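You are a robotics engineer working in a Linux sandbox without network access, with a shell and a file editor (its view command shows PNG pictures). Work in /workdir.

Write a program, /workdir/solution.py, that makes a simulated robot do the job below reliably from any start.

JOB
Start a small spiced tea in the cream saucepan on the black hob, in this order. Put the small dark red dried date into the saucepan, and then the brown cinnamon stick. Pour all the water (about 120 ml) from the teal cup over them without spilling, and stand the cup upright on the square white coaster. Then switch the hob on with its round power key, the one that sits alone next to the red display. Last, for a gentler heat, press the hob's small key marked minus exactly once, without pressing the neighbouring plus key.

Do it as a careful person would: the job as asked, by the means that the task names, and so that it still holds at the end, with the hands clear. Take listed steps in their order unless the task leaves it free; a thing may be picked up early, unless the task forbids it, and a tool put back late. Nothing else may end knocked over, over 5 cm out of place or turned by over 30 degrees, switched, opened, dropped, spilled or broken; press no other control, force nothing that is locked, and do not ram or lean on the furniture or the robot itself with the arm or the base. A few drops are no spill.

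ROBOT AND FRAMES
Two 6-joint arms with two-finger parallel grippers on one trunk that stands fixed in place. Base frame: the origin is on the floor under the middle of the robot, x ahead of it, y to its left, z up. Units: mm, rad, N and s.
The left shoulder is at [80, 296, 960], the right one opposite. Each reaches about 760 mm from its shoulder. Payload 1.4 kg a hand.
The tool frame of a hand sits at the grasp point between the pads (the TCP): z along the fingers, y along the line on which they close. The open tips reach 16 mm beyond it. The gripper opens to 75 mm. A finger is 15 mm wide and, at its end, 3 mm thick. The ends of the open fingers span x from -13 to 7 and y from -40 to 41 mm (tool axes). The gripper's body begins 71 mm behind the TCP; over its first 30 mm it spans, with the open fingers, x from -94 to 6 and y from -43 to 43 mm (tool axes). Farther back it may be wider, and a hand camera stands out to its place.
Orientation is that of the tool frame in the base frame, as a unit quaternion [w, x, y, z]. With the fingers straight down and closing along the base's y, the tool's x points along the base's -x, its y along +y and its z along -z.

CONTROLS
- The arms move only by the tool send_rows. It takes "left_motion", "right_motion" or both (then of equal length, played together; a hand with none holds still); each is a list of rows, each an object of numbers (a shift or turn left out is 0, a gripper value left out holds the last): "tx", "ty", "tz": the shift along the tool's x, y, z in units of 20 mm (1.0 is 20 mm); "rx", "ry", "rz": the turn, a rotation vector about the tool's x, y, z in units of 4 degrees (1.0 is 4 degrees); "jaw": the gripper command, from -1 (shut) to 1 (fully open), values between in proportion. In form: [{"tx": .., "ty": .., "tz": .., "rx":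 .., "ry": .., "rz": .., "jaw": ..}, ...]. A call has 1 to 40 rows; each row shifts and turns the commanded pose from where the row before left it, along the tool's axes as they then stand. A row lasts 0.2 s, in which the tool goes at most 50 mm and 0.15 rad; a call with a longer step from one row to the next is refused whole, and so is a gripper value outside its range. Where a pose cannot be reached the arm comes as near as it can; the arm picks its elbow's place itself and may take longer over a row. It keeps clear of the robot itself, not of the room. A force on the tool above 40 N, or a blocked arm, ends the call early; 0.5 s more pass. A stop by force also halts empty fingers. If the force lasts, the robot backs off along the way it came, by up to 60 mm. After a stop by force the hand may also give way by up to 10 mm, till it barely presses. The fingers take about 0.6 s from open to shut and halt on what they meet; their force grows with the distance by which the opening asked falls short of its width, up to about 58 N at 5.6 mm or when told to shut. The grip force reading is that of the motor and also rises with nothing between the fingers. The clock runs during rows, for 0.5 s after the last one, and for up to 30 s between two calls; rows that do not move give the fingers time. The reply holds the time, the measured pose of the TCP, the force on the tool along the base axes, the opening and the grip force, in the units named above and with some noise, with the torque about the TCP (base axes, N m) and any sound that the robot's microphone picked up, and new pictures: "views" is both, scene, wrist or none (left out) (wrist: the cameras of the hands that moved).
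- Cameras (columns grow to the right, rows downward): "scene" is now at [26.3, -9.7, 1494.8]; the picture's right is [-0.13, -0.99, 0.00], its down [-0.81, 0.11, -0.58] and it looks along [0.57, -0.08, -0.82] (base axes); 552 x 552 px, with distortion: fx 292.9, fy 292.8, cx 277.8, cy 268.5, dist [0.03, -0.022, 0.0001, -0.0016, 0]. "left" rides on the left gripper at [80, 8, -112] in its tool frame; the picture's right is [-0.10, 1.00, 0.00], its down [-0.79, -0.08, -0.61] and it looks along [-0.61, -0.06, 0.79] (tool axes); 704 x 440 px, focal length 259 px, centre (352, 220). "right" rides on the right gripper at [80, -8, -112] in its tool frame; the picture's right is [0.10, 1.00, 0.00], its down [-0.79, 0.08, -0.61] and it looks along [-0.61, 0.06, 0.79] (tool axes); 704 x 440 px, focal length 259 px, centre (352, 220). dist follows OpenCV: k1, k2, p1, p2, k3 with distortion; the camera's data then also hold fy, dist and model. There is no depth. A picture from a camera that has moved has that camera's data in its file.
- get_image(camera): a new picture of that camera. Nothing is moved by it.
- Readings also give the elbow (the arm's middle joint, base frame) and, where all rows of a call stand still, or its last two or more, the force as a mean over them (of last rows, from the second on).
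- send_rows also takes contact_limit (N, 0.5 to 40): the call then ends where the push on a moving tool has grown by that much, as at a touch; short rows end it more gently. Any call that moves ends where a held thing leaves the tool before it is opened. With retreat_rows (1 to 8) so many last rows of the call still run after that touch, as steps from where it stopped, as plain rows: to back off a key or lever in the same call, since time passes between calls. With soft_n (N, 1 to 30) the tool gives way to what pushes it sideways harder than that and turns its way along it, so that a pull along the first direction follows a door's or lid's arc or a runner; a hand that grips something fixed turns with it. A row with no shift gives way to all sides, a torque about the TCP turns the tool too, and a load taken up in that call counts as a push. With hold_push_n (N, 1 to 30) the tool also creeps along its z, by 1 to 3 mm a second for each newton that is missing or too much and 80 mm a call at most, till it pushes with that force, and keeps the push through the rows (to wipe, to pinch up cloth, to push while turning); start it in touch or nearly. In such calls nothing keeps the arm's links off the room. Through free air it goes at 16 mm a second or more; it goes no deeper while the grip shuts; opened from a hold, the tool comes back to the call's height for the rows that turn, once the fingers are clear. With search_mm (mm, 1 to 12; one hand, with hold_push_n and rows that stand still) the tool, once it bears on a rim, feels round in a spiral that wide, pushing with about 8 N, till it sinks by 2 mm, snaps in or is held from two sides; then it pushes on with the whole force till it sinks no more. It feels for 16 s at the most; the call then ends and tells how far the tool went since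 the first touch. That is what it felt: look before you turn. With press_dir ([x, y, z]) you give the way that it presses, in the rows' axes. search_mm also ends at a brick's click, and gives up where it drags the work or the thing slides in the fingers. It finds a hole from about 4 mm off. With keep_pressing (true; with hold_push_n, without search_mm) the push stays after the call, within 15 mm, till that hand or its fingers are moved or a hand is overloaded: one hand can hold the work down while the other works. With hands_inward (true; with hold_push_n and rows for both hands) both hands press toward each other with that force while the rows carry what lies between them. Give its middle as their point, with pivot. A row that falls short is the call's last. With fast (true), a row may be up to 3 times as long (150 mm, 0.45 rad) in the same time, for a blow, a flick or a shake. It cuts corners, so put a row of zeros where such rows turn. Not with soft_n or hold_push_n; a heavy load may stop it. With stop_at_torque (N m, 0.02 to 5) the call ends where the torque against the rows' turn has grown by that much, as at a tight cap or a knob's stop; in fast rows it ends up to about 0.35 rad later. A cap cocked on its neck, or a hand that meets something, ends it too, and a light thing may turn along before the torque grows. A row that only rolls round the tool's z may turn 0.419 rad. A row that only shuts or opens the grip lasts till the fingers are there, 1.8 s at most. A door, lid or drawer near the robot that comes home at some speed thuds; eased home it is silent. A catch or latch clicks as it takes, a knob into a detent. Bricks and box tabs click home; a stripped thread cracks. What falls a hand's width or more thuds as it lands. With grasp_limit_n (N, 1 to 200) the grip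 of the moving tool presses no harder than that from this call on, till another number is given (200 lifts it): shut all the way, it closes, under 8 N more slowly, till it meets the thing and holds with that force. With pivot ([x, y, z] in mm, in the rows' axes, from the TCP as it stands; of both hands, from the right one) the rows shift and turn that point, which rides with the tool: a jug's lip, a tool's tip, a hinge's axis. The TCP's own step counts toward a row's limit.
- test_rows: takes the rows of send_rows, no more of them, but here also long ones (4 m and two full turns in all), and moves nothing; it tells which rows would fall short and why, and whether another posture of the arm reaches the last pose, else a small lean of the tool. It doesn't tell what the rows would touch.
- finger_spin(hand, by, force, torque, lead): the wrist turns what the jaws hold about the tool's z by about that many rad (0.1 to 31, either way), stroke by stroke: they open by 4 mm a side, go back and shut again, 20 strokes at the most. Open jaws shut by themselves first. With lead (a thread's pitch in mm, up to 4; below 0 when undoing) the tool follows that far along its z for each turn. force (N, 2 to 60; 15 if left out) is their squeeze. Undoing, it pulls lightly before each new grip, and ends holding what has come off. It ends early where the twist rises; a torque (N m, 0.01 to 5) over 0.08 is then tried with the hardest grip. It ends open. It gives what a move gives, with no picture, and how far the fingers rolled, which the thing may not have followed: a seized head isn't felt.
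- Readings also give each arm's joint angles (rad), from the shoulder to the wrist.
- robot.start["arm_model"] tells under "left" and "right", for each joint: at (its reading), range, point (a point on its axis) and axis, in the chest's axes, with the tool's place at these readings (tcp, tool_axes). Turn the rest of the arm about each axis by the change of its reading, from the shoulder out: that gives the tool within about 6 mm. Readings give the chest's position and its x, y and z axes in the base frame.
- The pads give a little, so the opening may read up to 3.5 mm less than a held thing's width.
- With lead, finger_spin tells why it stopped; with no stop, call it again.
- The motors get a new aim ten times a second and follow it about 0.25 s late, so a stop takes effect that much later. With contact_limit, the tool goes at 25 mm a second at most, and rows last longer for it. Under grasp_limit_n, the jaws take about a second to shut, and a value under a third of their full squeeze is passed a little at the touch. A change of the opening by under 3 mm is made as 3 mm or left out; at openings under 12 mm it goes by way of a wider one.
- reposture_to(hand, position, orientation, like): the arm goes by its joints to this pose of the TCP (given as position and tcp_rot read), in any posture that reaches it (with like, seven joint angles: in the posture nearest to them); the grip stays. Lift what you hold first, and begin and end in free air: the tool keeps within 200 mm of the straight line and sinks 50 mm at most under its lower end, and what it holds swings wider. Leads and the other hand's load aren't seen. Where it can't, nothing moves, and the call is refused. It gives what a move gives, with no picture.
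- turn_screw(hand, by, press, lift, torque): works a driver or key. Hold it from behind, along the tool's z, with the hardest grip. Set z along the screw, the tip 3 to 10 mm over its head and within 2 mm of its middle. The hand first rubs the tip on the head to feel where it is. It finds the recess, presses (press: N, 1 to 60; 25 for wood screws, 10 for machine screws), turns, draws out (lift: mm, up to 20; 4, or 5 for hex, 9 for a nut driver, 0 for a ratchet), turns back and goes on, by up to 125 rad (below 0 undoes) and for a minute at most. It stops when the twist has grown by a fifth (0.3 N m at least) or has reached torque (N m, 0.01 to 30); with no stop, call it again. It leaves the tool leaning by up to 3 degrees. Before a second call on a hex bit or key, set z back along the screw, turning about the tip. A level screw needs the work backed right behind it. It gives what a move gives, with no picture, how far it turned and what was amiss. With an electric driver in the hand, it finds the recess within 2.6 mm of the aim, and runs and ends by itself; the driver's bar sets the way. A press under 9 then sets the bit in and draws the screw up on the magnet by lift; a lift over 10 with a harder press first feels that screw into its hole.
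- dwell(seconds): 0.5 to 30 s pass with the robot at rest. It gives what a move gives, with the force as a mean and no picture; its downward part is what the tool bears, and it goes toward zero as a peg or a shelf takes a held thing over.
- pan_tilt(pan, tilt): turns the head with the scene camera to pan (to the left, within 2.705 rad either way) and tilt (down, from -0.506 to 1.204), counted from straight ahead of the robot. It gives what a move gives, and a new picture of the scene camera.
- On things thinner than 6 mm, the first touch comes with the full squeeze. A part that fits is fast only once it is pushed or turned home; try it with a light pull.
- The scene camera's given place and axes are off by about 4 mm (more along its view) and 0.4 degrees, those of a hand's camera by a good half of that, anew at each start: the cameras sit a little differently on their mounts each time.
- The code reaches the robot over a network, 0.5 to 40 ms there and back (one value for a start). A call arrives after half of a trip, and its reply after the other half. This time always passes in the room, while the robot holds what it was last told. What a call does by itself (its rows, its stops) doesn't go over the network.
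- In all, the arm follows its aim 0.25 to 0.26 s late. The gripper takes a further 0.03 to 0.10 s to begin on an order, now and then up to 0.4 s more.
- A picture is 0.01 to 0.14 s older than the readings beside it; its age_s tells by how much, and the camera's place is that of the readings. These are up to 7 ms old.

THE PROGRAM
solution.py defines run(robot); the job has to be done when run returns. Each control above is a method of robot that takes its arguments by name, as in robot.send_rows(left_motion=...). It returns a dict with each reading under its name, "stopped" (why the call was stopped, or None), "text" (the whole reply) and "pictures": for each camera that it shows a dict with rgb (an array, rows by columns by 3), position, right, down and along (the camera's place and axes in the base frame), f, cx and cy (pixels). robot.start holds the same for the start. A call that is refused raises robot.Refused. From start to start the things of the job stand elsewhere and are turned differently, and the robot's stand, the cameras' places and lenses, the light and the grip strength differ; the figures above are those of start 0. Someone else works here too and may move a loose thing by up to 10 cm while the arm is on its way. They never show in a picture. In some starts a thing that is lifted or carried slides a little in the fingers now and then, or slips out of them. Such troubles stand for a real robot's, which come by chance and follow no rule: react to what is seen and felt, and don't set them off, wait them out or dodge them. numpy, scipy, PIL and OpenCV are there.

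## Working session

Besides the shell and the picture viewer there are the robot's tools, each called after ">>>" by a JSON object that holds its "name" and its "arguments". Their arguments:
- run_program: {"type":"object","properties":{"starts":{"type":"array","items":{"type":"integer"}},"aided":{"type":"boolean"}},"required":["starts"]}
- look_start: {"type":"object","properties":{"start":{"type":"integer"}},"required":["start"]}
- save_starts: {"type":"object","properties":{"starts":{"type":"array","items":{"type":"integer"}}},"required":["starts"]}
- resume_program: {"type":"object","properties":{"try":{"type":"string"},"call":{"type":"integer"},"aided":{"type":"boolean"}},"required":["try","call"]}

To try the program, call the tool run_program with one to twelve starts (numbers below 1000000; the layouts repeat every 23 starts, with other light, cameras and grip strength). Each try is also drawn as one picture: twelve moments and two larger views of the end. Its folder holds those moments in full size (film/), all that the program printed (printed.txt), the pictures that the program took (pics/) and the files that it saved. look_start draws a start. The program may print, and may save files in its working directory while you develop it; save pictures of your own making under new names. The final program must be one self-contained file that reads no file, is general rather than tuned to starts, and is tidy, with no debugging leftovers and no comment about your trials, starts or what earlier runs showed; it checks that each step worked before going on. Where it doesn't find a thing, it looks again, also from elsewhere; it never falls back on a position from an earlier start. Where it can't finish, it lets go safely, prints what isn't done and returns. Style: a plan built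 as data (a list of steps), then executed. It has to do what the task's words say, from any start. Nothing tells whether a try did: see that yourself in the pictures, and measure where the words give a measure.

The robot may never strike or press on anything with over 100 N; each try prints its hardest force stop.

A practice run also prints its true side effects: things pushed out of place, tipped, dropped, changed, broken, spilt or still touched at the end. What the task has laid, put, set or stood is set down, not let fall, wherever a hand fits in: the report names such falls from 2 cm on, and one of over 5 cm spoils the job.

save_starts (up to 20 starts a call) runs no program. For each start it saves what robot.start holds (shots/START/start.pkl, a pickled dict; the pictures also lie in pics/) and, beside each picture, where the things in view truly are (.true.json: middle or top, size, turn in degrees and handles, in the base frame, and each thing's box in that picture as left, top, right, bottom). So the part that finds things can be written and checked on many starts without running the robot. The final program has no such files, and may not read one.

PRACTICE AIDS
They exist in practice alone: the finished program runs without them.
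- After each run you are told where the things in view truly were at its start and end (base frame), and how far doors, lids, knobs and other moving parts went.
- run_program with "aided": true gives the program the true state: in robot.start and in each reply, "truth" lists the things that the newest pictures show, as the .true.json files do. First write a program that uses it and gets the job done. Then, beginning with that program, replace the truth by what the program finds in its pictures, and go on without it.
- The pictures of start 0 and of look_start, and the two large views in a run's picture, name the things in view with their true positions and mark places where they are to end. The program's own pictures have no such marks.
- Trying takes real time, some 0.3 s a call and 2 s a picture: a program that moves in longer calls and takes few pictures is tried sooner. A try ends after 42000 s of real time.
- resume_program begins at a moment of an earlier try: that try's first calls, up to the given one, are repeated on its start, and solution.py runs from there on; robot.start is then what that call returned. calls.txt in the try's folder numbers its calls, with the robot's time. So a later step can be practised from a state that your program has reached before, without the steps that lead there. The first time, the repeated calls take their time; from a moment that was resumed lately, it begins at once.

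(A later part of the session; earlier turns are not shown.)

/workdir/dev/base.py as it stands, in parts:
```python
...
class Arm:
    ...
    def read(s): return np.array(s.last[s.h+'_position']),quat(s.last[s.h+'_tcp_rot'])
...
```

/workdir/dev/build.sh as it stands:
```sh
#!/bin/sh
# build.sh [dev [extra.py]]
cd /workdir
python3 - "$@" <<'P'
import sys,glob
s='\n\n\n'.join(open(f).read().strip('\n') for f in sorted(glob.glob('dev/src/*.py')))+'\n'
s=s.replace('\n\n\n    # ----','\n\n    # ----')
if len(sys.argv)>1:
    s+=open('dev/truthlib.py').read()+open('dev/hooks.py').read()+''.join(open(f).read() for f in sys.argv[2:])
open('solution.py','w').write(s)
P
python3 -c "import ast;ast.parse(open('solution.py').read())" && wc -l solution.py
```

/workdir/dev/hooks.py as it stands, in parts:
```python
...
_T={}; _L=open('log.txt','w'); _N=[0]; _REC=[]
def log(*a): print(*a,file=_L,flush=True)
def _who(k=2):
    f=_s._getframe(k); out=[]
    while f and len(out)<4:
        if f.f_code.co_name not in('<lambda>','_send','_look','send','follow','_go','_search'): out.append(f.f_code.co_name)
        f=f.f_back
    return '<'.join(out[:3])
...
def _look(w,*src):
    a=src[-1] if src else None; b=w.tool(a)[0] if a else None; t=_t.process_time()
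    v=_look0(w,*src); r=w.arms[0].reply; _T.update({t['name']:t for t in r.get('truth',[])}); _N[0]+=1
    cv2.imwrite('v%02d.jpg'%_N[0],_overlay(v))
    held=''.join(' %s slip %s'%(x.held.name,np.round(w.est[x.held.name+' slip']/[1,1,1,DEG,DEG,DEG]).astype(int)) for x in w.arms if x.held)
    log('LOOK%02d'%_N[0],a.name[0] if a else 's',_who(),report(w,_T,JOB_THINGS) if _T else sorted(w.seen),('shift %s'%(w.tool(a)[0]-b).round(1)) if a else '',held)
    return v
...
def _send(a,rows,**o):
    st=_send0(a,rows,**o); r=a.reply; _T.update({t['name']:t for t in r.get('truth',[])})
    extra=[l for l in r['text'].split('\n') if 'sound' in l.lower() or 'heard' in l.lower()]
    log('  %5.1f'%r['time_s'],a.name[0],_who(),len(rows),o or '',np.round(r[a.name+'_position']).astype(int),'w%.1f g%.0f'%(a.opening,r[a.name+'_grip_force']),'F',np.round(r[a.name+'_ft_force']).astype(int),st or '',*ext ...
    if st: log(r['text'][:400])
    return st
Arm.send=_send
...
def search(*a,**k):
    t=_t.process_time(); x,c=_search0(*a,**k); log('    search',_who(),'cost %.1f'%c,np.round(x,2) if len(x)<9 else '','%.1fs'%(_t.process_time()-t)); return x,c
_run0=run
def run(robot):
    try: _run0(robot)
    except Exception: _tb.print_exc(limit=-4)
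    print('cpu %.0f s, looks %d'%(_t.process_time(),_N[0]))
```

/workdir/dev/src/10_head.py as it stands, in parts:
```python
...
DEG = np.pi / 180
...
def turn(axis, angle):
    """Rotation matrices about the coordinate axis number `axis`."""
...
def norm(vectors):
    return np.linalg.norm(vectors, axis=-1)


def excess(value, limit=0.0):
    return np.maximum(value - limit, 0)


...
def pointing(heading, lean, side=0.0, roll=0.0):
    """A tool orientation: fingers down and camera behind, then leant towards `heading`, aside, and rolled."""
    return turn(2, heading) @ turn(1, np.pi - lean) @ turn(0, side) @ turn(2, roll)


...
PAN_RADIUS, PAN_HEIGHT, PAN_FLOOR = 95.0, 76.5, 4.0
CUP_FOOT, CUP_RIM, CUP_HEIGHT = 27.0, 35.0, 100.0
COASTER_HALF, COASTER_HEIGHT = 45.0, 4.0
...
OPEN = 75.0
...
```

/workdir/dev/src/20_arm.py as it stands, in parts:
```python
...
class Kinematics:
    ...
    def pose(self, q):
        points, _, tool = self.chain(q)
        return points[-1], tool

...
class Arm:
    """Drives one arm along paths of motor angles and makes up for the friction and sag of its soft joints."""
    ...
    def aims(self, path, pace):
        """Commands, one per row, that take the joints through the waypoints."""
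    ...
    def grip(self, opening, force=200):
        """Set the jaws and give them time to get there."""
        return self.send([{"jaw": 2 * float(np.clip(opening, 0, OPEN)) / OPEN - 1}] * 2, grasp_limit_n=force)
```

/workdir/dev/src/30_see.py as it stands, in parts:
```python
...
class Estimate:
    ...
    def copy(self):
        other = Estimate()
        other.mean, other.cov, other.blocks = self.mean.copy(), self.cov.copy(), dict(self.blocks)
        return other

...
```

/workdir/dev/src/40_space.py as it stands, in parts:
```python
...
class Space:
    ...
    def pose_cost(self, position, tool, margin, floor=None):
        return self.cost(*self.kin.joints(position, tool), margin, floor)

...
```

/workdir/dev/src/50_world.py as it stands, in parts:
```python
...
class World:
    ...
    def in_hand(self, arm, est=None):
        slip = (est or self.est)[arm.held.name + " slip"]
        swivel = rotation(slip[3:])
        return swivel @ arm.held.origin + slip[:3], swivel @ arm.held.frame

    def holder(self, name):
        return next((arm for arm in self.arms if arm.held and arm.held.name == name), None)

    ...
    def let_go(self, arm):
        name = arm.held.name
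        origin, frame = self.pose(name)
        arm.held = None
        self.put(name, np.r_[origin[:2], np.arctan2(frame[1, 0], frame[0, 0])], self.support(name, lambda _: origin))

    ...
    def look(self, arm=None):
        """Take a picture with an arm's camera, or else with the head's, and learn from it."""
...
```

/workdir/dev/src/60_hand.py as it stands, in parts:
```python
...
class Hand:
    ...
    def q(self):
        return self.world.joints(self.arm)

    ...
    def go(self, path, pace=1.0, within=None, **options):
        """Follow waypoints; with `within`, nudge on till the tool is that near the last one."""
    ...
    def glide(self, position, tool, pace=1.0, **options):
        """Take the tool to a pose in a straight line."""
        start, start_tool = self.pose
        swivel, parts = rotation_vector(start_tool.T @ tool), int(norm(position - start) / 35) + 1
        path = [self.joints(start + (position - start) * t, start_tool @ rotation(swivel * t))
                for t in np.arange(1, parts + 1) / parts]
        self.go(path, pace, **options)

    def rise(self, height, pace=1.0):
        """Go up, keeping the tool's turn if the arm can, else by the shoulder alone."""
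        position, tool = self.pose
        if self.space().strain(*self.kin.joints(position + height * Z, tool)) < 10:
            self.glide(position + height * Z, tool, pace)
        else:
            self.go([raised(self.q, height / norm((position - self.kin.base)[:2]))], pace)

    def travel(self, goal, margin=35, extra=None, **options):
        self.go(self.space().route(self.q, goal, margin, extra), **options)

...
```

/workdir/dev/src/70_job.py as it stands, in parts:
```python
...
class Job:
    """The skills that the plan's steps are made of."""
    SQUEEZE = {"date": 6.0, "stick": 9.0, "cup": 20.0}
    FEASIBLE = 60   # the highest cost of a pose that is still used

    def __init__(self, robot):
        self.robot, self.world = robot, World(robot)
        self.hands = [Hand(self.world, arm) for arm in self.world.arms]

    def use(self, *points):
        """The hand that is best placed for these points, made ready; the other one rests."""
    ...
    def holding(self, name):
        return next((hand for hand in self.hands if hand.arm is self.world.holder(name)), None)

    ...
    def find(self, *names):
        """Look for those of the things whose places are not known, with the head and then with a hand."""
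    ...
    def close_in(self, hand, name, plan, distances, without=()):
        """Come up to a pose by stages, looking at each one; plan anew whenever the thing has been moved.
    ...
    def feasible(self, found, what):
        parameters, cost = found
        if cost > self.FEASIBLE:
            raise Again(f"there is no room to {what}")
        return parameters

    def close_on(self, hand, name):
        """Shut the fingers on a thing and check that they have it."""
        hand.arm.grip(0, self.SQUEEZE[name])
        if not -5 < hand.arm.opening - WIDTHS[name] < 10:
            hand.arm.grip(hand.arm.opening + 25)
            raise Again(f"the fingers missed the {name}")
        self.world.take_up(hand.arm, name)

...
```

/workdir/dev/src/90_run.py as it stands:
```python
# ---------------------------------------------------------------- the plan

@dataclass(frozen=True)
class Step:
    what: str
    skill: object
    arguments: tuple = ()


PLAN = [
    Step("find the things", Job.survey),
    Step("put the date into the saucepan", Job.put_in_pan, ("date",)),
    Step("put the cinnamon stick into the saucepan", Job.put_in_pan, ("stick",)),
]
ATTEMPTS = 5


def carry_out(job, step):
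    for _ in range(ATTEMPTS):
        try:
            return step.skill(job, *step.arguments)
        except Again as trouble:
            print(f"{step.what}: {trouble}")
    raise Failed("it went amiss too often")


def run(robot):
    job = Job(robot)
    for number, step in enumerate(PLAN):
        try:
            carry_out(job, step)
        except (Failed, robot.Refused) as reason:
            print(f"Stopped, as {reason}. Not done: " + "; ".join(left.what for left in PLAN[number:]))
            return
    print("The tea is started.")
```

```bash
cd /workdir/runs/007_start0; cut -c1-210 log.txt
```

```text
    1.8 l go<rise<unfold_blind 6  [ 390  225 1034] w75.1 g0 F [3 0 2] 
      at [ 390  224 1031] off [-0.1  0.5  1.4] 0.1deg gap 119/262 q [0.2  0.02 1.63 1.05 1.58 0.2 ]
    5.7 l go<unfold_blind<survey 17  [ 154  538 1109] w75.1 g0 F [1 3 4] 
      at [ 156  540 1110] off [ 2.1 -0.8 -2.8] 0.5deg gap 26/345 q [-1.19 -0.36  1.67  1.19  1.58  0.  ]
    7.4 r go<rise<unfold_blind 6  [ 397 -301 1030] w75.1 g0 F [ 2 -1  0] 
      at [ 397 -302 1029] off [-0.3  0.1  1.3] 0.4deg gap 116/264 q [-0.    0.01  1.64  1.04  1.57 -0.  ]
   11.0 r go<unfold_blind<survey 15  [ 151 -536 1113] w75.1 g0 F [ 1  2 -3] 
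      at [ 151 -538 1114] off [-2.   2.9  1. ] 1.0deg gap 23/348 q [-1.21 -0.35  1.65  1.21  1.56  0.01]
LOOK01 s survey<carry_out<run z+6.0 dat -1,3/3 sti 1,3/0 cup -2,2 coa -1,2/-0 pan -3,3 hob -1,3/0  
LOOK02 s survey<carry_out<run z+6.2 dat -1,-1/-1 sti 1,-1/-0 cup -2,-2 coa -1,-1/-0 pan -3,-1 hob -0,0/0  
    search look_at<calibrate<use cost 6.0 [0.3  0.4  1.11 1.38 1.44 0.7 ] 0.2s
   18.6 l go<travel<look_at 19  [ 423  130 1039] w75.1 g0 F [-6  2 -4] 
      at [ 424  132 1039] off [ 6.1 -4.9 -3.4] 0.8deg gap 131/266 q [0.3  0.42 1.1  1.36 1.43 0.72]
LOOK03 l look<look_at<calibrate z+6.1 dat 0,0/-2 sti 2,-0/-0 cup -1,-1 coa? -0,-1/-0 pan -2,1 hob 1,1/0 shift [-5.2 -2.1 -2.5] 
    search look_at<calibrate<use cost 5.0 [ 0.52  0.42  1.07  1.39  1.64 -0.7 ] 0.2s
   23.0 l go<travel<look_at 14  [ 427  143 1041] w75.1 g0 F [ 3 -2  1] 
      at [ 423  142 1041] off [-0.9  4.   0.8] 0.8deg gap 157/271 q [ 0.51  0.43  1.06  1.41  1.64 -0.71]
LOOK04 l look<look_at<calibrate z+5.6 dat -1,0/-0 sti 0,-0/-0 cup -2,-1 coa -0,-0/-0 pan -3,1 hob -0,1/0 shift [ 2.   2.8 -2.2] 
   25.1 l grip<pick<put_in_pan 2 {'grasp_limit_n': 200} [ 427  143 1040] w47.0 g0 F [-2  1 -3] 
    search plan<close_in<pick cost 31.2 [ 0.45  0.71 -0.05] 0.2s
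    search route<travel<close_in cost 5.2 [ 0.44  0.3   1.63  1.05  1.65 -0.17] 1.4s
   29.6 l go<travel<close_in 12  [430 200 858] w47.0 g0 F [ 4 -2 -1] 
      at [429 199 854] off [-2.8  1.2  2.4] 0.4deg gap 26/93 q [ 0.28  0.15  2.33 -0.06  1.58 -0.05]
LOOK05 l look<watch<close_in z+7.5 dat -1,-1/2 sti 0,-2/-0 cup -2,-2 coa? -1,-2/-0 pan -4,0 hob -1,-1/0 shift [ 4.9 -1.5  2.7] 
   32.0 l go<close_in<pick 5  [425 197 788] w47.0 g0 F [1 1 4] 
      at [431 197 786] off [-1.1  0.3 -1.8] 0.2deg gap 13/24 q [ 0.29  0.38  2.4  -0.35  1.61 -0.02]
LOOK06 l look<watch<close_in z+5.4 dat -1,-0/2 sti 1,-1/-1 cup -1,-1 coa -0,-1/-0 pan? -2,1 hob? 0,-0/0 shift [-0.5  3.2 -1.3] 
   34.0 l go<pick<put_in_pan 3  [427 195 771] w47.0 g0 F [0 0 1] 
   34.9 l go<pick<put_in_pan 2  [434 194 778] w47.0 g0 F [0 0 0] 
   35.8 l go<pick<put_in_pan 2  [427 196 775] w47.0 g0 F [ 3 -2 -1] 
   36.8 l go<pick<put_in_pan 2  [431 196 778] w47.0 g0 F [ 0  0 -2] 
      at [432 198 770] off [-0.6  0.3  0.7] 0.5deg gap 11/9 q [ 0.29  0.45  2.39 -0.4   1.62 -0.01]
   37.9 l go<pick<put_in_pan 3  [429 198 763] w47.0 g0 F [ 1 -2  3] 
      at [434 197 760] off [ 1.1 -0.  -0.6] 0.4deg gap 11/-1 q [ 0.29  0.49  2.4  -0.47  1.62 -0.01]
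   40.6 l grip<close_on<pick 2 {'grasp_limit_n': 6.0} [429 198 763] w19.7 g4 F [-1  0  2] 
   42.6 l go<glide<rise 7  [432 200 833] w19.7 g4 F [ 0 -1 -3] 
      at [434 201 828] off [ 0.5  2.7 -0.5] 0.8deg gap 22/68 q [ 0.28  0.24  2.36 -0.18  1.62  0.  ]
LOOK07 l look<pick<put_in_pan z+6.2 sti 1,-1/-2 cup -2,-1 coa? -0,-1/-0 pan -3,1 hob? -0,-0/0 shift [ 0.7 -1.1  2.5]  date slip [ 1  0  0  0 -1  0]
    search plan<close_in<lower_into_pan cost 10.6 [-0.33 -0.04 21.26  0.47  0.68  0.2   0.24] 0.5s
    search route<travel<close_in cost 7.8 [0.57 0.25 1.93 0.77 1.34 0.08] 1.5s
   50.6 l go<travel<close_in 20  [666  32 956] w0.3 g0 F [ 1 -1  0] stopped in row 20 (left hand): the held thing left the tool; the commanded pose is now the measured one heard: thud
time_s: 50.6
left_position: [666.0, 32.1, 956.0]
left_tcp_rot: [0.444, 0.095, 0.887, -0.089]
left_ft_force: [1.4, -1.2, -0.2]
left_ft_torque: [0.05, 0.07, -0.06]
left_gripper_width: 0.3
left_grip_force: 0.1
left_joint angles: [0.431, 1.021, 0.0, 0.648, 0.538, 1.672, 0.166]
left_elbow: [283.2, 198.1, 1097.9]
right_position: [150.5, -536.8, 1113.6]
right_tcp_rot: [0.26, 0.545, 0.778, -0.171]
right_f
    search route<travel<rest cost 9.3 [-0.01  0.61  0.84  0.69  1.58 -0.02] 1.2s
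   59.0 l go<travel<rest 32  [ 152  537 1107] w0.3 g0 F [ 2  0 -2] 
      at [ 150  536 1111] off [-3.8 -4.5 -1.7] 0.8deg gap 21/350 q [-1.22 -0.37  1.67  1.21  1.56 -0.  ]
LOOK08 s find<put_in_pan<carry_out z+6.0 dat 1,-1/20 sti 1,-1/-0 cup -1,-1 coa -0,-1/-0 pan -2,1 hob 0,-0/0  
   62.3 l grip<pick<put_in_pan 2 {'grasp_limit_n': 200} [ 151  536 1107] w38.3 g0 F [ 1 -1  1] 
    search plan<close_in<pick cost 0.0 [ 0.    0.45 -0.  ] 0.2s
    search route<travel<close_in cost 8.7 [0.02 0.14 1.44 0.82 1.71 0.54] 1.3s
   69.8 l go<travel<close_in 27  [423  36 848] w38.3 g0 F [ 4 -2  1] 
      at [422  39 847] off [ 0.2 -9.6 -5.3] 0.6deg gap 63/86 q [0.68 0.58 1.61 0.63 1.9  0.78]
LOOK09 l look<watch<close_in z+5.6 dat? 1,1/20 sti 0,0/0 cup -2,0 coa? -1,0/-0 pan? -3,2 hob -1,1/0 shift [ 0.6  6.4 -1.2] 
   72.0 l go<close_in<pick 4  [416  48 784] w38.3 g0 F [0 1 2] 
   72.9 l go<close_in<pick 2  [424  43 790] w38.3 g0 F [-3  1  0] 
      at [422  48 789] off [ 0.9 -1.6  1.3] 0.4deg gap 19/27 q [0.66 0.67 1.73 0.43 1.89 0.77]
LOOK10 l look<watch<close_in z+5.9 dat? 0,2/20 sti -1,1/2 cup -3,1 coa? -1,0/-0 pan? -4,3 hob -1,2/0 shift [0.8 1.6 1. ] 
    search plan<close_in<pick cost 1.8 [ 0.    0.68 -0.  ] 0.2s
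    search route<travel<close_in cost 2.0 [0.62 0.43 1.86 0.49 1.99 0.81] 1.3s
   77.0 l go<travel<close_in 6  [421 123 850] w38.3 g0 F [ 2 -2  0] 
      at [420 127 850] off [-3.5  1.8 -1.8] 0.5deg gap 34/89 q [0.57 0.32 2.08 0.23 2.03 0.65]
LOOK11 l look<watch<close_in z+6.7 dat? -0,2/20 sti -0,1/1 cup -3,1 coa? -2,1/-0 pan -4,3 hob -1,2/0 shift [-1.6  1.  -0.4] 
   79.2 l go<close_in<pick 4  [426 122 787] w38.3 g0 F [ 0 -1  2] 
      at [424 127 786] off [ 0.4  0.6 -0.8] 0.3deg gap 17/25 q [ 0.56  0.48  2.16 -0.04  2.01  0.63]
LOOK12 l look<watch<close_in z+6.1 dat? -0,2/20 sti -1,1/1 cup -3,1 coa? -2,1/-0 pan -4,3 hob? -1,2/0 shift [-0.3  1.5 -0.2] 
   81.1 l go<pick<put_in_pan 3  [425 117 770] w38.3 g0 F [0 0 2] 
      at [424 125 769] off [ 0.3 -0.5 -0.4] 0.2deg gap 13/9 q [ 0.56  0.54  2.17 -0.09  2.01  0.63]
   82.1 l go<pick<put_in_pan 2  [423 117 762] w38.3 g0 F [0 1 1] 
      at [423 125 761] off [-1.3 -1.2  0.8] 0.4deg gap 12/1 q [ 0.57  0.56  2.17 -0.12  2.02  0.63]
   85.7 l grip<close_on<pick 2 {'grasp_limit_n': 9.0} [424 117 762] w10.8 g13 F [1 0 1] 
   87.6 l go<glide<rise 7  [426 117 836] w10.8 g13 F [ 0  1 -2] 
      at [424 125 834] off [0.8 0.4 2.2] 0.4deg gap 9/72 q [0.57 0.36 2.11 0.15 2.02 0.63]
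LOOK13 l look<pick<put_in_pan z+6.5 dat? -0,2/20 cup -3,1 coa? -2,1/-0 pan -4,3 hob -1,2/0 shift [-0.1  0.2  0.5]  stick slip [ 0  0  0  0 -1  0]
    search plan<close_in<lower_into_pan cost 9.2 [ -8.41 -12.41  17.6    0.47   0.59   0.3    0.42] 0.5s
    search route<travel<close_in cost 5.8 [0.61 0.6  1.44 0.41 1.57 0.37] 1.4s
   93.6 l go<travel<close_in 13  [654  22 948] w10.8 g13 F [-2  0 -2] 
      at [650  27 945] off [ 1.8  2.  -2.7] 0.5deg gap 77/178 q [ 0.43  1.06  0.56  0.67  1.56 -0.03]
LOOK14 l look<watch<close_in z+6.4 dat -2,1/26 cup? -3,1 coa? -1,1/-0 pan -4,3 hob -1,2/0 shift [-0.8  0.2 -2.5]  stick slip [-1  0  0  0 -1  0]
    search plan<close_in<lower_into_pan cost 10.5 [-11.93 -10.42  20.07   0.6    0.53   0.4    0.5 ] 0.5s
   96.1 l go<travel<close_in 3  [648  21 910] w10.8 g14 F [1 0 2] 
      at [643  26 905] off [ 0.9 -2.2  4.9] 0.6deg gap 51/140 q [0.42 1.11 0.59 0.66 1.51 0.02]
LOOK15 l look<watch<close_in z+6.5 dat -2,2/26 cup? -3,1 coa? -2,1/-0 pan -4,4 hob -1,3/0 shift [0.1 1.2 0.3]  stick slip [-1  0  1  0 -2  0]
   98.7 l go<lower_into_pan<put_in_pan 6  [639  27 851] w10.8 g13 F [-8  2  0] 
      at [634  33 848] off [-1.4  0.7  0.2] 0.4deg gap 19/85 q [0.42 1.16 0.66 0.63 1.51 0.  ]
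  100.1 l go<lower_into_pan<put_in_pan 4  [636  29 831] w10.8 g13 F [-10   4   0] 
      at [632  35 827] off [1.3 0.8 2.7] 0.5deg gap 3/65 q [0.42 1.21 0.63 0.65 1.51 0.02]
  101.2 l grip<put_in_pan<carry_out 2 {'grasp_limit_n': 200} [636  29 831] w25.9 g0 F [-9  3  0] 
  103.3 l go<put_in_pan<carry_out 8  [649  24 946] w25.9 g0 F [ 6 -2  0] 
      at [645  30 940] off [ 0.9  1.9 -7.9] 0.9deg gap 84/180 q [0.42 1.03 0.63 0.65 1.52 0.01]
    search look_at<put_in_pan<carry_out cost 2.8 [0.25 0.86 0.87 0.99 1.36 1.59] 0.2s
  107.3 l go<travel<look_at 16  [590  82 951] w25.9 g0 F [ 2  0 -3] 
      at [585  85 947] off [-4.1 -1.9 -0.5] 0.9deg gap 53/177 q [0.25 0.85 0.89 0.99 1.35 1.6 ]
LOOK16 l look<look_at<put_in_pan z+6.0 dat -3,4/26 sti 12,-2/0 cup -4,2 coa? -3,2/-0 pan -5,5 hob? -2,4/0 shift [-0.8 -0.1  1. ] 
```

View /workdir/runs/007_start0/film.png

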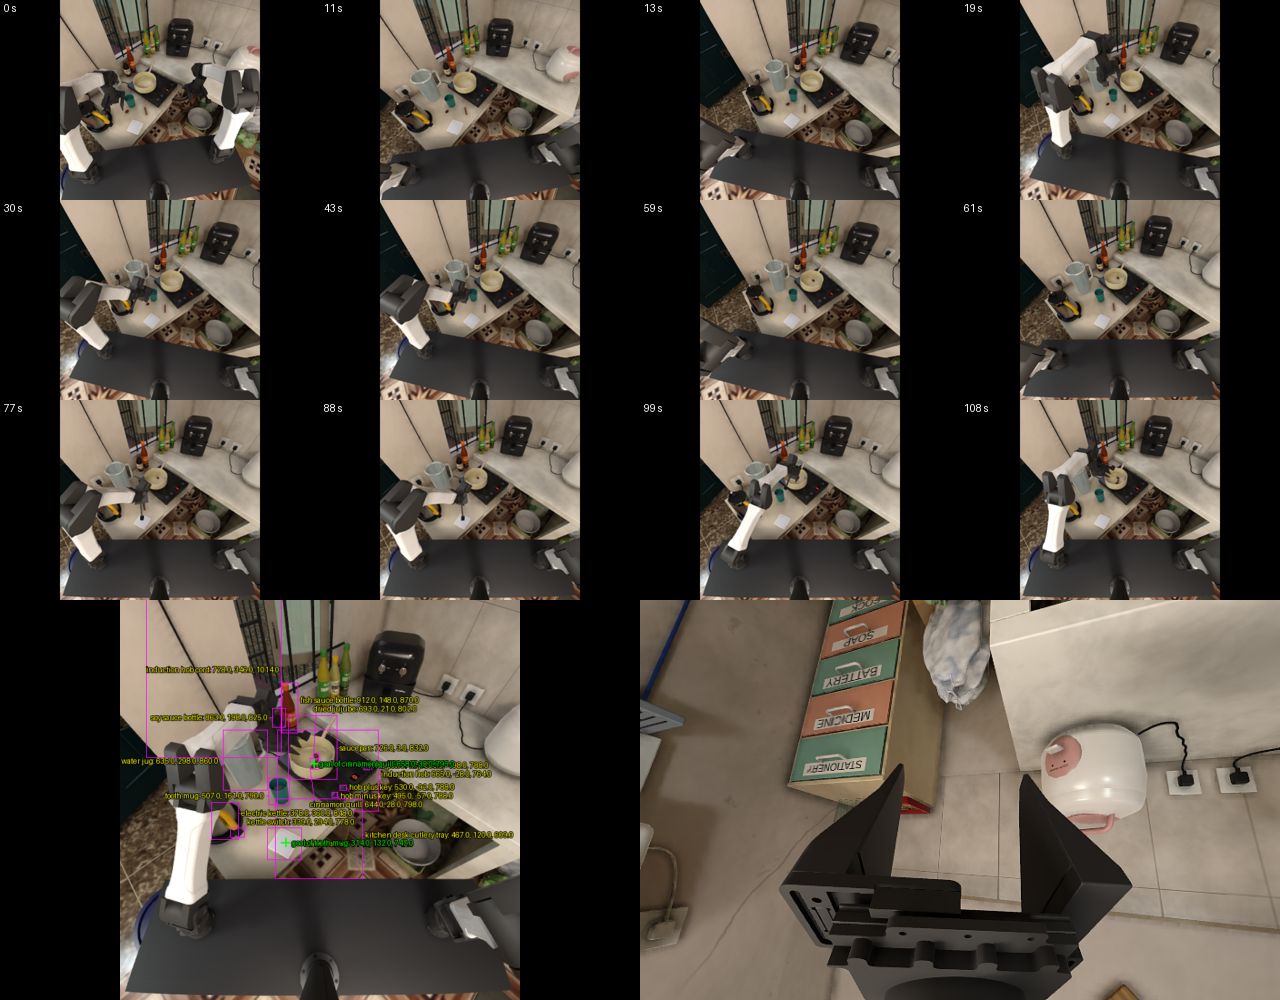

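```bash
cd /workdir; cat > dev/src/80_cup.py <<'E'
    # ------------------------------------------------------------ the cup

    def standing_pose(self, name, heading, origin, frame):
        """The tool's pose when a cup with this pose in the hand stands upright in the cup's or the coaster's place."""
        foot = self.world.pose(name)[0] + Z * COASTER_HEIGHT * (name == "coaster")
        tool = turn(2, heading) @ np.swapaxes(frame, -1, -2)
        return foot - (tool @ origin[..., None])[..., 0], tool

    @staticmethod
    def cup_grip(pitch, height):
        """The cup's pose in a hand that comes down on it from the side by `pitch`, camera uppermost."""
        frame = np.swapaxes(pointing(0.0, np.pi / 2 - pitch, 0.0, np.pi), -1, -2)
        return -frame[..., 2] * np.asarray(height)[..., None], frame

    def take_cup(self):
        world = self.world
        self.find("cup", "coaster", "pan")
        hand = self.use(*(world.pose(name)[0] for name in ("cup", "coaster", "pan")))
        hand.arm.grip(OPEN)

        def plan():
            space = hand.space(opening=OPEN, without=("cup",))

            def cost(x):
                total = 25 * abs(x[:, 2] - 48 * DEG) + 0.2 * abs(x[:, 3] - 55)
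                for name, heading, weight in (("cup", x[:, 0], 1.0), ("coaster", x[:, 1], 0.5)):
                    position, tool = self.standing_pose(name, heading, *self.cup_grip(x[:, 2], x[:, 3]))
                    total += weight * sum(space.pose_cost(position - back * tool[..., 2], tool, 20, 12) for back in (0, 90))
                return total

            heading, _, pitch, height = self.feasible(
                search(cost, (-3.5, -3.5, 35 * DEG, 45), (3.5, 3.5, 62 * DEG, 68), 28), "take the cup")

            def stage(back):
                position, tool = self.standing_pose("cup", heading, *self.cup_grip(pitch, height))
                return hand.joints(position - back * tool[:, 2], tool)
            return stage

        stage = self.close_in(hand, "cup", plan, (100, 55))
        hand.go([stage(40)], 0.3, within=2)
        hand.go([stage(0)], 0.3, within=2.5)
        self.close_on(hand, "cup")
        hand.rise(45, 0.4)
        hand.look()
        world.look()
        return hand

    def plan_pour(self, hand):
        """A function from the cup's tilt to joint angles that keep its lip low over the pan."""
        space, (origin, frame) = hand.space(), self.world.in_hand(hand.arm)
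        first, last = self.TILTS[0], self.TILTS[-1]

        def course(x, tilt):
            return x[..., :5] + x[..., 5:] * (tilt - first) / (last - first)

        def joints(x, tilt):
            at = course(x, tilt)
            tipped = turn(2, at[..., 3]) @ turn(1, tilt)
            tool = tipped @ turn(2, at[..., 4]) @ frame.T
            lip = self.world.pose("pan")[0] + PAN_HEIGHT * Z + at[..., :3]
            return hand.kin.joints(lip - tipped @ (CUP_RIM, 0, CUP_HEIGHT) - tool @ origin, tool)

        def cost(x):
            total, before = 0, None
            for tilt in self.TILTS:
                (q, far), at = joints(x, tilt), course(x, tilt)
                total += space.cost(q, far, 16) + (0 if before is None else 2 * norm(q - before) ** 2)
                before = q
                if tilt > first:
                    lands = norm(at[:, :2] + 20 * turn(2, at[:, 3])[:, :2, 0])
                    total += 0.04 * (lands + at[:, 2]) + excess(np.maximum(lands, norm(at[:, :2])), 55)
            return total

        choice = self.feasible(search(cost, (-110, -110, 0, -4, -4, -90, -90, -110, -1.3, -1.3),
                                      (110, 110, 120, 4, 4, 90, 90, 20, 1.3, 1.3), 60), "pour")
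        return lambda tilt: joints(choice, tilt)[0]

    def pour(self):
        world = self.world
        hand = self.holding("cup") or self.take_cup()
        axis = world.in_hand(hand.arm)[1][:, 2]

        def too_steep(q):
            return excess(np.arccos((hand.kin.pose(q)[1] @ axis)[..., 2]), self.TILTS[0] + DEG) / DEG * 3

        tipped = self.plan_pour(hand)
        hand.travel(tipped(self.TILTS[0]), 25, too_steep, pace=0.5)
        hand.look()
        world.look()
        tilts = np.linspace(self.TILTS[0], self.TILTS[-1], 14)
        hand.go([tipped(tilt) for tilt in tilts[:3]], 0.4, within=5)
        for part in np.array_split(tilts[3:], 4):
            hand.go([tipped(tilt) for tilt in part], 0.3)
            hand.look()
        self.robot.dwell(seconds=2)
        world.look()
        hand.go([tipped(tilt) for tilt in tilts[::-2]])
        hand.look()

    def stand_cup(self):
        world = self.world
        hand = self.holding("cup") or self.take_cup()
        world.look()

        def plan():
            space = hand.space(opening=OPEN, load=())

            def cost(x):
                position, tool = self.standing_pose("coaster", x[:, 0], *world.in_hand(hand.arm))
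                return (space.pose_cost(position, tool, 20, 10) + space.pose_cost(position + 60 * Z, tool, 30)
                        + space.pose_cost(position - 90 * tool[..., 2], tool, 20)
                        + 2 * norm(hand.joints(position, tool) - hand.q))

            heading, = self.feasible(search(cost, [-np.pi], [np.pi], 6), "stand the cup on the coaster")

            def stage(height):
                position, tool = self.standing_pose("coaster", heading, *world.in_hand(hand.arm))
                return hand.joints(position + height * Z, tool)
            return stage

        stage = plan()
        hand.travel(stage(60))
        hand.look()
        world.look()
        hand.go([stage(12)], 0.4, within=3)
        hand.go([stage(-8)], 0.2, touching=True)
        world.let_go(hand.arm)
        hand.arm.grip(OPEN)
        position, tool = hand.pose
        hand.glide(position - 95 * tool[:, 2], tool, 0.4)
        hand.look()

E
python3 - <<'E'
p='/workdir/dev/src/70_job.py'; s=open(p).read()
s=s.replace('''SQUEEZE = {"date": 6.0, "stick": 9.0, "cup": 20.0}''','''SQUEEZE = {"date": 14.0, "stick": 14.0, "cup": 25.0}
    TILTS = np.array([28, 44, 60, 76, 92, 108]) * DEG     # the water stays in at the first and is out at the last''')
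open(p,'w').write(s)
p='/workdir/dev/src/90_run.py'; s=open(p).read()
s=s.replace(''', ("stick",)),
''',''', ("stick",)),
    Step("pour the water over them", Job.pour),
    Step("stand the cup on the coaster", Job.stand_cup),
''')
open(p,'w').write(s)
p='/workdir/dev/hooks.py'; s=open(p).read()
s=s.replace("_run0=run\n",'''_fol0=Arm.follow
def _fol(a,path,pace=1.0,touching=False,**o):
    b=(a.aim.copy(),a.q.copy(),a.way.copy(),a.aims(path,pace)); st=_fol0(a,path,pace,touching,**o)
    _REC.append(dict(arm=a.name,aim0=b[0],q0=b[1],way0=b[2],aims=b[3],q1=a.q.copy(),goal=path[-1],touch=touching,stopped=st,held=a.held and a.held.name)); return st
Arm.follow=_fol
_run0=run
''').replace("'_go','_search'","'_go','_search','_fol'").replace("    print('cpu","    _pk.dump(_REC,open('rec.pkl','wb')); print('cpu").replace("    if st: log(r['text'][:400])\n","")
s=s.replace("    held=''.join(","    c=_T.get('tooth mug')\n    if c and w.holder('cup'): o,F=w.pose('cup'); log('      cup true',c['centre'],'tilt',c.get('tilt'),{k:v for k,v in c.items() if k not in('name','centre','size','yaw','tilt','foot_top_z')},'est',(o+F[:,2]*50).round(),'tilt %.0f'%np.degrees(np.arccos(F[2,2])))\n    held=''.join(")
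open(p,'w').write(s)
E
cat > dev/x_cup.py <<'E'
PLAN=[p for p in PLAN if 'put' not in p.what]
E
dev/build.sh dev dev/x_cup.py
```

```text
1584 solution.py
```

>>> {"name": "run_program", "arguments": {"starts": [10], "aided": true}}

```text
start 10: the program ran to its end; ended at 96 s after 52 calls; force stops 0; side effects: none; picture: runs/008_start10/film.png
truly, at the start (base frame, mm): dried jujube middle [460.0, 114.0, 749.0], turned 52.0 degrees; saucepan middle [726.0, 3.0, 832.0], turned -25.0 degrees; cinnamon quill middle [469.0, 30.0, 746.0], turned -44.0 degrees; tooth mug middle [481.0, 231.0, 790.0], turned 2.0 degrees; blank coaster middle [350.0, 63.0, 742.0], turned -92.0 degrees; hob power key middle [636.0, -198.0, 788.0], slid to -0.0 (shut 0.0, open 2.0); hob minus key middle [495.0, -57.0, 788.0], slid to -0.0 (shut 0.0, open 2.0); hob plus key middle [530.0, -92.0, 788.0], slid to -0.0 (shut 0.0, open 2.0); kettle switch middle [339.0, 294.0, 778.0], turned to 0.0 degrees (shut 0.0, open 14.0); electric kettle middle [378.0, 360.0, 848.0], turned -120.0 degrees; kettle lid middle [390.0, 381.0, 944.0], turned to -0.0 degrees (shut 0.0, open 82.0); kettle base middle [392.0, 385.0, 751.0], turned -120.0 degrees; water jug middle [635.0, 298.0, 860.0], turned -45.0 degrees; chopstick middle [385.0, 223.0, 607.0], turned 45.0 degrees; chopstick middle [400.0, 209.0, 607.0], turned 45.0 degrees; chopstick middle [371.0, 237.0, 607.0], turned 45.0 degrees
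truly, at the end (base frame, mm): dried jujube middle [460.0, 114.0, 749.0], turned 52.0 degrees; saucepan middle [726.0, 3.0, 832.0], turned -25.0 degrees; cinnamon quill middle [469.0, 30.0, 746.0], turned -44.0 degrees; tooth mug middle [376.0, 83.0, 794.0], turned -32.0 degrees; blank coaster middle [350.0, 63.0, 742.0], turned -92.0 degrees; hob power key middle [636.0, -198.0, 788.0], slid to -0.0 (shut 0.0, open 2.0); hob minus key middle [495.0, -57.0, 788.0], slid to -0.0 (shut 0.0, open 2.0); hob plus key middle [530.0, -92.0, 788.0], slid to -0.0 (shut 0.0, open 2.0); kettle switch middle [339.0, 294.0, 778.0], turned to 0.0 degrees (shut 0.0, open 14.0); kitchen desk cutlery tray middle [467.0, 120.0, 609.0], slid to -0.0 (shut 0.0, open 257.0); electric kettle middle [378.0, 360.0, 848.0], turned -120.0 degrees; induction hob middle [665.0, -28.0, 764.0], turned -45.0 degrees; kettle lid middle [390.0, 381.0, 944.0], turned to -0.0 degrees (shut 0.0, open 82.0); kettle base middle [392.0, 385.0, 751.0], turned -120.0 degrees; water jug middle [635.0, 298.0, 860.0], turned -45.0 degrees
truly, parts that move: hob power key slides from 0 (shut) to 2 (open) mm: -0 at the start, -0 to -0 on the way, -0 at the end; hob minus key slides from 0 (shut) to 2 (open) mm: -0 at the start, -0 to -0 on the way, -0 at the end; hob plus key slides from 0 (shut) to 2 (open) mm: -0 at the start, -0 to -0 on the way, -0 at the end; kettle switch turns from 0 (shut) to 14 (open) degrees: 0 at the start, 0 to 0 on the way, 0 at the end; kettle lid turns from 0 (shut) to 82 (open) degrees: -0 at the start, -0 to -0 on the way, -0 at the end; kitchen desk cutlery tray slides from 0 (shut) to 257 (open) mm: -0 at the start, -0 to -0 on the way, -0 at the end; air fryer temperature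 dial turns from 0 (shut) to 270 (open) degrees: 0 at the start, 0 to 0 on the way, 0 at the end
The tea is started.
cpu 10 s, looks 20
```

```bash
cd /workdir/runs/008_start10; sed -n '12,$p' log.txt | cut -c1-200; ls
```

```text
   18.7 l go<travel<look_at 20  [ 424  116 1035] w75.0 g0 F [-6  3 -4] 
      at [ 425  117 1035] off [-0.7 -4.2 -0.4] 0.4deg gap 130/270 q [0.34 0.47 1.03 1.39 1.45 0.72]
LOOK03 l look<look_at<calibrate z-1.5 dat -3,-1/-2 sti -3,-1/-1 cup -4,-3 coa -4,-1/0 pan -7,-3 hob -4,-2/-0 shift [-5.8 -2.8 -1.1] 
    search look_at<calibrate<use cost 4.9 [ 0.56  0.46  1.05  1.38  1.65 -0.7 ] 0.2s
   23.1 l go<travel<look_at 14  [ 431  124 1029] w75.0 g0 F [-1  1 -1] 
      at [ 427  122 1029] off [ 1.8  2.6 -4.7] 0.6deg gap 162/266 q [ 0.55  0.46  1.06  1.37  1.65 -0.71]
LOOK04 l look<look_at<calibrate z-2.5 dat -3,-1/0 sti -3,-1/-1 cup? -4,-2 coa -4,-1/0 pan -7,-2 hob -4,-2/-0 shift [ 0.9 -0.3  0.8] 
   25.0 l grip<take_cup<pour 2 {'grasp_limit_n': 200} [ 431  124 1029] w75.0 g0 F [-1  1 -1] 
    search plan<close_in<take_cup cost 0.0 [ 1.3  -2.01  0.84 55.  ] 0.5s
   28.0 l go<travel<close_in 10  [459 168 859] w75.0 g0 F [-4  4  1] 
      at [458 162 865] off [-0.9 -2.  -1.5] 0.7deg gap 37/105 q [ 0.65  0.96  1.17  1.32  2.24 -1.07]
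LOOK05 l look<watch<close_in z+0.7 dat -2,-3/0 sti? -2,-3/-1 cup -3,-4 coa? -3,-2/0 pan? -6,-4 hob? -3,-3/-0 shift [ 1.3 -1.  -1.4] 
   30.2 l go<close_in<take_cup 4  [469 202 832] w75.0 g0 F [ 2 -3 -1] 
      at [470 192 836] off [ 0.9  0.5 -0.4] 0.6deg gap 10/71 q [ 0.59  0.97  1.28  1.17  2.26 -1.16]
LOOK06 l look<watch<close_in z-0.1 dat? -3,-3/0 sti? -2,-3/-1 cup -3,-4 coa? -3,-2/0 pan? -6,-4 hob? -3,-4/-0 shift [-0.4  1.3 -1.5] 
   32.2 l go<take_cup<pour 3  [472 210 823] w75.0 g0 F [ 2 -2 -1] 
      at [472 201 826] off [ 0.8 -0.2  1.2] 0.4deg gap 6/63 q [ 0.56  0.97  1.32  1.1   2.26 -1.18]
   33.7 l go<take_cup<pour 5  [477 236 791] w75.0 g0 F [0 0 2] 
      at [478 227 796] off [ 0.1 -0.2  0.7] 0.3deg gap 5/32 q [ 0.51  0.99  1.42  0.94  2.28 -1.25]
   35.4 l grip<close_on<take_cup 2 {'grasp_limit_n': 25.0} [477 237 790] w60.8 g22 F [-2  0  2] 
   37.0 l go<glide<rise 5  [476 237 830] w60.8 g22 F [ 1 -1 -3] 
      at [477 229 832] off [-0.5  0.8 -7. ] 0.4deg gap 51/38 q [ 0.51  0.91  1.41  1.03  2.28 -1.26]
      cup true [479.0, 230.0, 828.0] tilt 1 {} est [477. 228. 827.] tilt 0
LOOK07 l look<take_cup<pour z-0.2 dat? -2,-3/0 sti? -2,-3/-1 coa? -3,-2/0 pan? -6,-4 hob? -3,-4/-0 shift [ 0.  -0.  -0.4]  cup slip [-1  0  0  0  0  0]
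      cup true [479.0, 230.0, 828.0] tilt 1 {} est [477. 228. 827.] tilt 0
LOOK08 s take_cup<pour<carry_out z-0.3 dat -2,-3/0 sti -2,-3/-0 coa -3,-2/0 pan -6,-4 hob -3,-4/-0   cup slip [0 0 0 0 0 0]
    search plan_pour<pour<carry_out cost 19.9  1.8s
    search route<travel<pour cost 3.7 [ 0.52  0.88  0.88  1.2   2.33 -1.79] 1.6s
   47.4 l go<travel<pour 24  [630 -19 957] w60.8 g22 F [-6  6 -1] 
      at [623 -26 958] off [-4.9  1.3  0.2] 1.3deg gap 37/158 q [ 0.73  1.14  0.6   0.72  2.23 -1.91]
      cup true [629.0, -23.0, 953.0] tilt 26 {} est [625. -27. 952.] tilt 26
LOOK09 l look<pour<carry_out z-0.1 dat -1,-3/1 sti -2,-2/0 coa? -2,-2/0 pan -4,-4 hob? -1,-3/-0 shift [ 1.6  1.4 -1.9]  cup slip [-1 -1  0  0  0  0]
      cup true [629.0, -23.0, 953.0] tilt 26 {} est [625. -26. 952.] tilt 26
LOOK10 s pour<carry_out<run z+0.1 dat? -0,-3/1 sti -2,-1/0 coa -2,-1/0 pan -4,-3 hob -2,-3/-0   cup slip [-1 -1  0  0  0  0]
   51.3 l go<pour<carry_out 8  [645 -16 941] w60.8 g22 F [ 1 -1 -3] 
   52.2 l go<pour<carry_out 2  [647 -20 964] w60.8 g22 F [ 6 -5 -2] 
   53.1 l go<pour<carry_out 2  [645 -21 965] w60.8 g22 F [-5  4 -1] 
   54.0 l go<pour<carry_out 2  [648 -19 944] w60.8 g22 F [-10   9  -3] 
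      at [642 -27 943] off [  1.5   0.8 -10.1] 0.8deg gap 24/143 q [ 0.7   1.15  0.65  0.54  2.15 -1.75]
   57.2 l go<pour<carry_out 13  [653 -17 937] w60.6 g21 F [-6  4 -4] 
      at [648 -25 935] off [ -3.8  -0.7 -10.7] 1.2deg gap 19/144 q [ 0.65  1.04  0.87  0.33  1.93 -1.5 ]
      cup true [651.0, -22.0, 933.0] tilt 54 {} est [647. -29. 932.] tilt 58
LOOK11 l look<pour<carry_out z-0.8 dat? -0,-3/1 sti? -2,-1/0 coa? -1,-2/0 pan -3,-4 hob -1,-3/-0 shift [-1.1 -0.3 -1.1]  cup slip [-1 -1 -1  0 -2  0]
   61.5 l go<pour<carry_out 14  [669  -5 944] w60.4 g22 F [ 6 -4 -2] 
      at [665 -13 941] off [3.1 1.1 3.8] 0.6deg gap 41/165 q [ 0.54  0.95  1.    0.18  1.59 -1.25]
      cup true [667.0, -9.0, 939.0] tilt 72 {} est [663. -18. 941.] tilt 79
LOOK12 l look<pour<carry_out z-1.1 dat? 0,-3/1 sti? -1,-1/0 coa? -1,-2/0 pan? -3,-4 hob? -1,-4/-0 shift [-0.  -0.1 -0.2]  cup slip [-2 -1 -2  0 -3  0]
   65.6 l go<pour<carry_out 14  [678  11 953] w60.2 g20 F [-6  2  0] 
      at [676   1 948] off [ 4.9 -0.8 21.3] 2.9deg gap 58/169 q [ 0.4   0.92  1.06  0.06  1.15 -1.01]
      cup true [678.0, 6.0, 950.0] tilt 91 {} est [673.  -3. 950.] tilt 99
LOOK13 l look<pour<carry_out z-1.2 dat? 0,-3/1 sti? -1,-1/0 coa? -1,-2/0 pan? -3,-4 hob? -1,-4/-0 shift [-0.  -0.1 -0. ]  cup slip [-2 -1 -2  0 -4  0]
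   69.2 l go<pour<carry_out 11  [681  25 917] w60.2 g20 F [-8  3  0] 
      at [680  15 911] off [ 1.6 -0.9 -6.6] 0.2deg gap 15/119 q [ 0.29  1.07  0.93  0.07  0.8  -0.86]
      cup true [682.0, 20.0, 915.0] tilt 101 {} est [677.  13. 915.] tilt 111
LOOK14 l look<pour<carry_out z-1.2 dat? 0,-3/1 sti? -1,-1/0 coa? -1,-2/0 pan? -3,-4 hob? -1,-4/-0 shift [-0.  -0.1  0. ]  cup slip [-2 -1 -2  1 -4  0]
      cup true [682.0, 20.0, 915.0] tilt 101 {} est [679.  18. 913.] tilt 111
LOOK15 s pour<carry_out<run z-2.1 dat 1,-3/0 sti -1,-1/-0 coa -1,-1/-0 pan -2,-4 hob -0,-4/-0   cup slip [-2  0 -4  1 -4  0]
   78.0 l go<pour<carry_out 20  [643 -24 961] w60.0 g20 F [-7  6 -2] 
      at [639 -30 956] off [ 2.1 -1.8  2.4] 0.8deg gap 38/159 q [ 0.71  1.17  0.57  0.63  2.17 -1.84]
      cup true [642.0, -27.0, 958.0] tilt 34 {} est [636. -33. 955.] tilt 34
LOOK16 l look<pour<carry_out z-2.1 dat? 1,-3/0 sti -0,-2/-0 coa? -0,-1/-0 pan -2,-4 hob? 0,-4/-0 shift [0.7 0.6 1.3]  cup slip [-2 -1 -4  1 -4  0]
      cup true [642.0, -27.0, 958.0] tilt 34 {} est [635. -34. 955.] tilt 34
LOOK17 s stand_cup<carry_out<run z-1.9 dat? 1,-3/0 sti -0,-1/-0 coa -1,-1/-0 pan -2,-4 hob -0,-4/-0   cup slip [-2 -1 -4  1 -4  0]
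    search plan<stand_cup<carry_out cost 2.8 [0.02] 0.1s
    search route<travel<stand_cup cost 4.0 [ 0.8   1.06  0.64  0.64  2.26 -1.93] 1.5s
   84.5 l go<travel<stand_cup 13  [348  76 849] w59.6 g21 F [ 2 -3 -2] 
      at [350  68 849] off [-2.9  2.7 -5.5] 0.3deg gap 60/58 q [ 1.06  0.83  1.55  1.13  2.31 -1.03]
      cup true [352.0, 73.0, 852.0] tilt 14 {} est [345.  68. 846.] tilt 1
LOOK18 l look<stand_cup<carry_out z-2.6 dat -0,-2/0 sti -1,-2/-0 coa? -2,-1/-0 pan? -3,-4 hob -1,-4/-0 shift [-1.3  3.9 -0.3]  cup slip [-2 -1 -4  1 -5  1]
      cup true [352.0, 73.0, 852.0] tilt 14 {} est [345.  68. 846.] tilt 1
LOOK19 s stand_cup<carry_out<run z-2.6 dat? -0,-2/0 sti? -1,-2/-0 coa? -2,-1/-0 pan -3,-4 hob -1,-4/-0   cup slip [-2 -1 -4  1 -5  1]
   87.8 l go<stand_cup<carry_out 5  [354  65 808] w59.6 g21 F [0 4 1] 
   88.7 l go<stand_cup<carry_out 2  [350  71 803] w59.6 g21 F [0 0 1] 
   89.6 l go<stand_cup<carry_out 2  [354  66 806] w59.6 g20 F [ 0  0 -3] 
      at [354  63 807] off [ 1.4 -2.   0.2] 0.6deg gap 54/16 q [ 1.06  0.94  1.54  1.02  2.33 -1.02]
   91.0 l go<stand_cup<carry_out 4  [354  68 795] w59.6 g21 F [-1  2  4] 
      at [353  63 797] off [ 1.2 -2.  10.3] 0.9deg gap 52/6 q [ 1.06  0.96  1.55  0.98  2.33 -1.03]
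   92.3 l grip<stand_cup<carry_out 2 {'grasp_limit_n': 200} [354  68 795] w74.6 g0 F [0 0 0] 
   94.8 l go<glide<stand_cup 10  [308  15 867] w74.6 g0 F [-1  6  0] 
      at [308  11 868] off [-0.1  0.1  6.4] 0.3deg gap 32/96 q [ 1.22  0.94  1.27  1.4   2.27 -0.84]
LOOK20 l look<stand_cup<carry_out z-2.6 dat? 1,-2/0 sti -0,-1/-1 cup -1,-1 coa -1,-1/-0 pan? -2,-4 hob -0,-4/-0 shift [ 0.8 -0.8 -0.4] 
calls.txt
film
film.png
log.txt
pics
printed.txt
rec.pkl
solution.py
v01.jpg
v02.jpg
v03.jpg
v04.jpg
v05.jpg
v06.jpg
v07.jpg
v08.jpg
v09.jpg
v10.jpg
v11.jpg
v12.jpg
v13.jpg
v14.jpg
v15.jpg
v16.jpg
v17.jpg
v18.jpg
v19.jpg
v20.jpg
```

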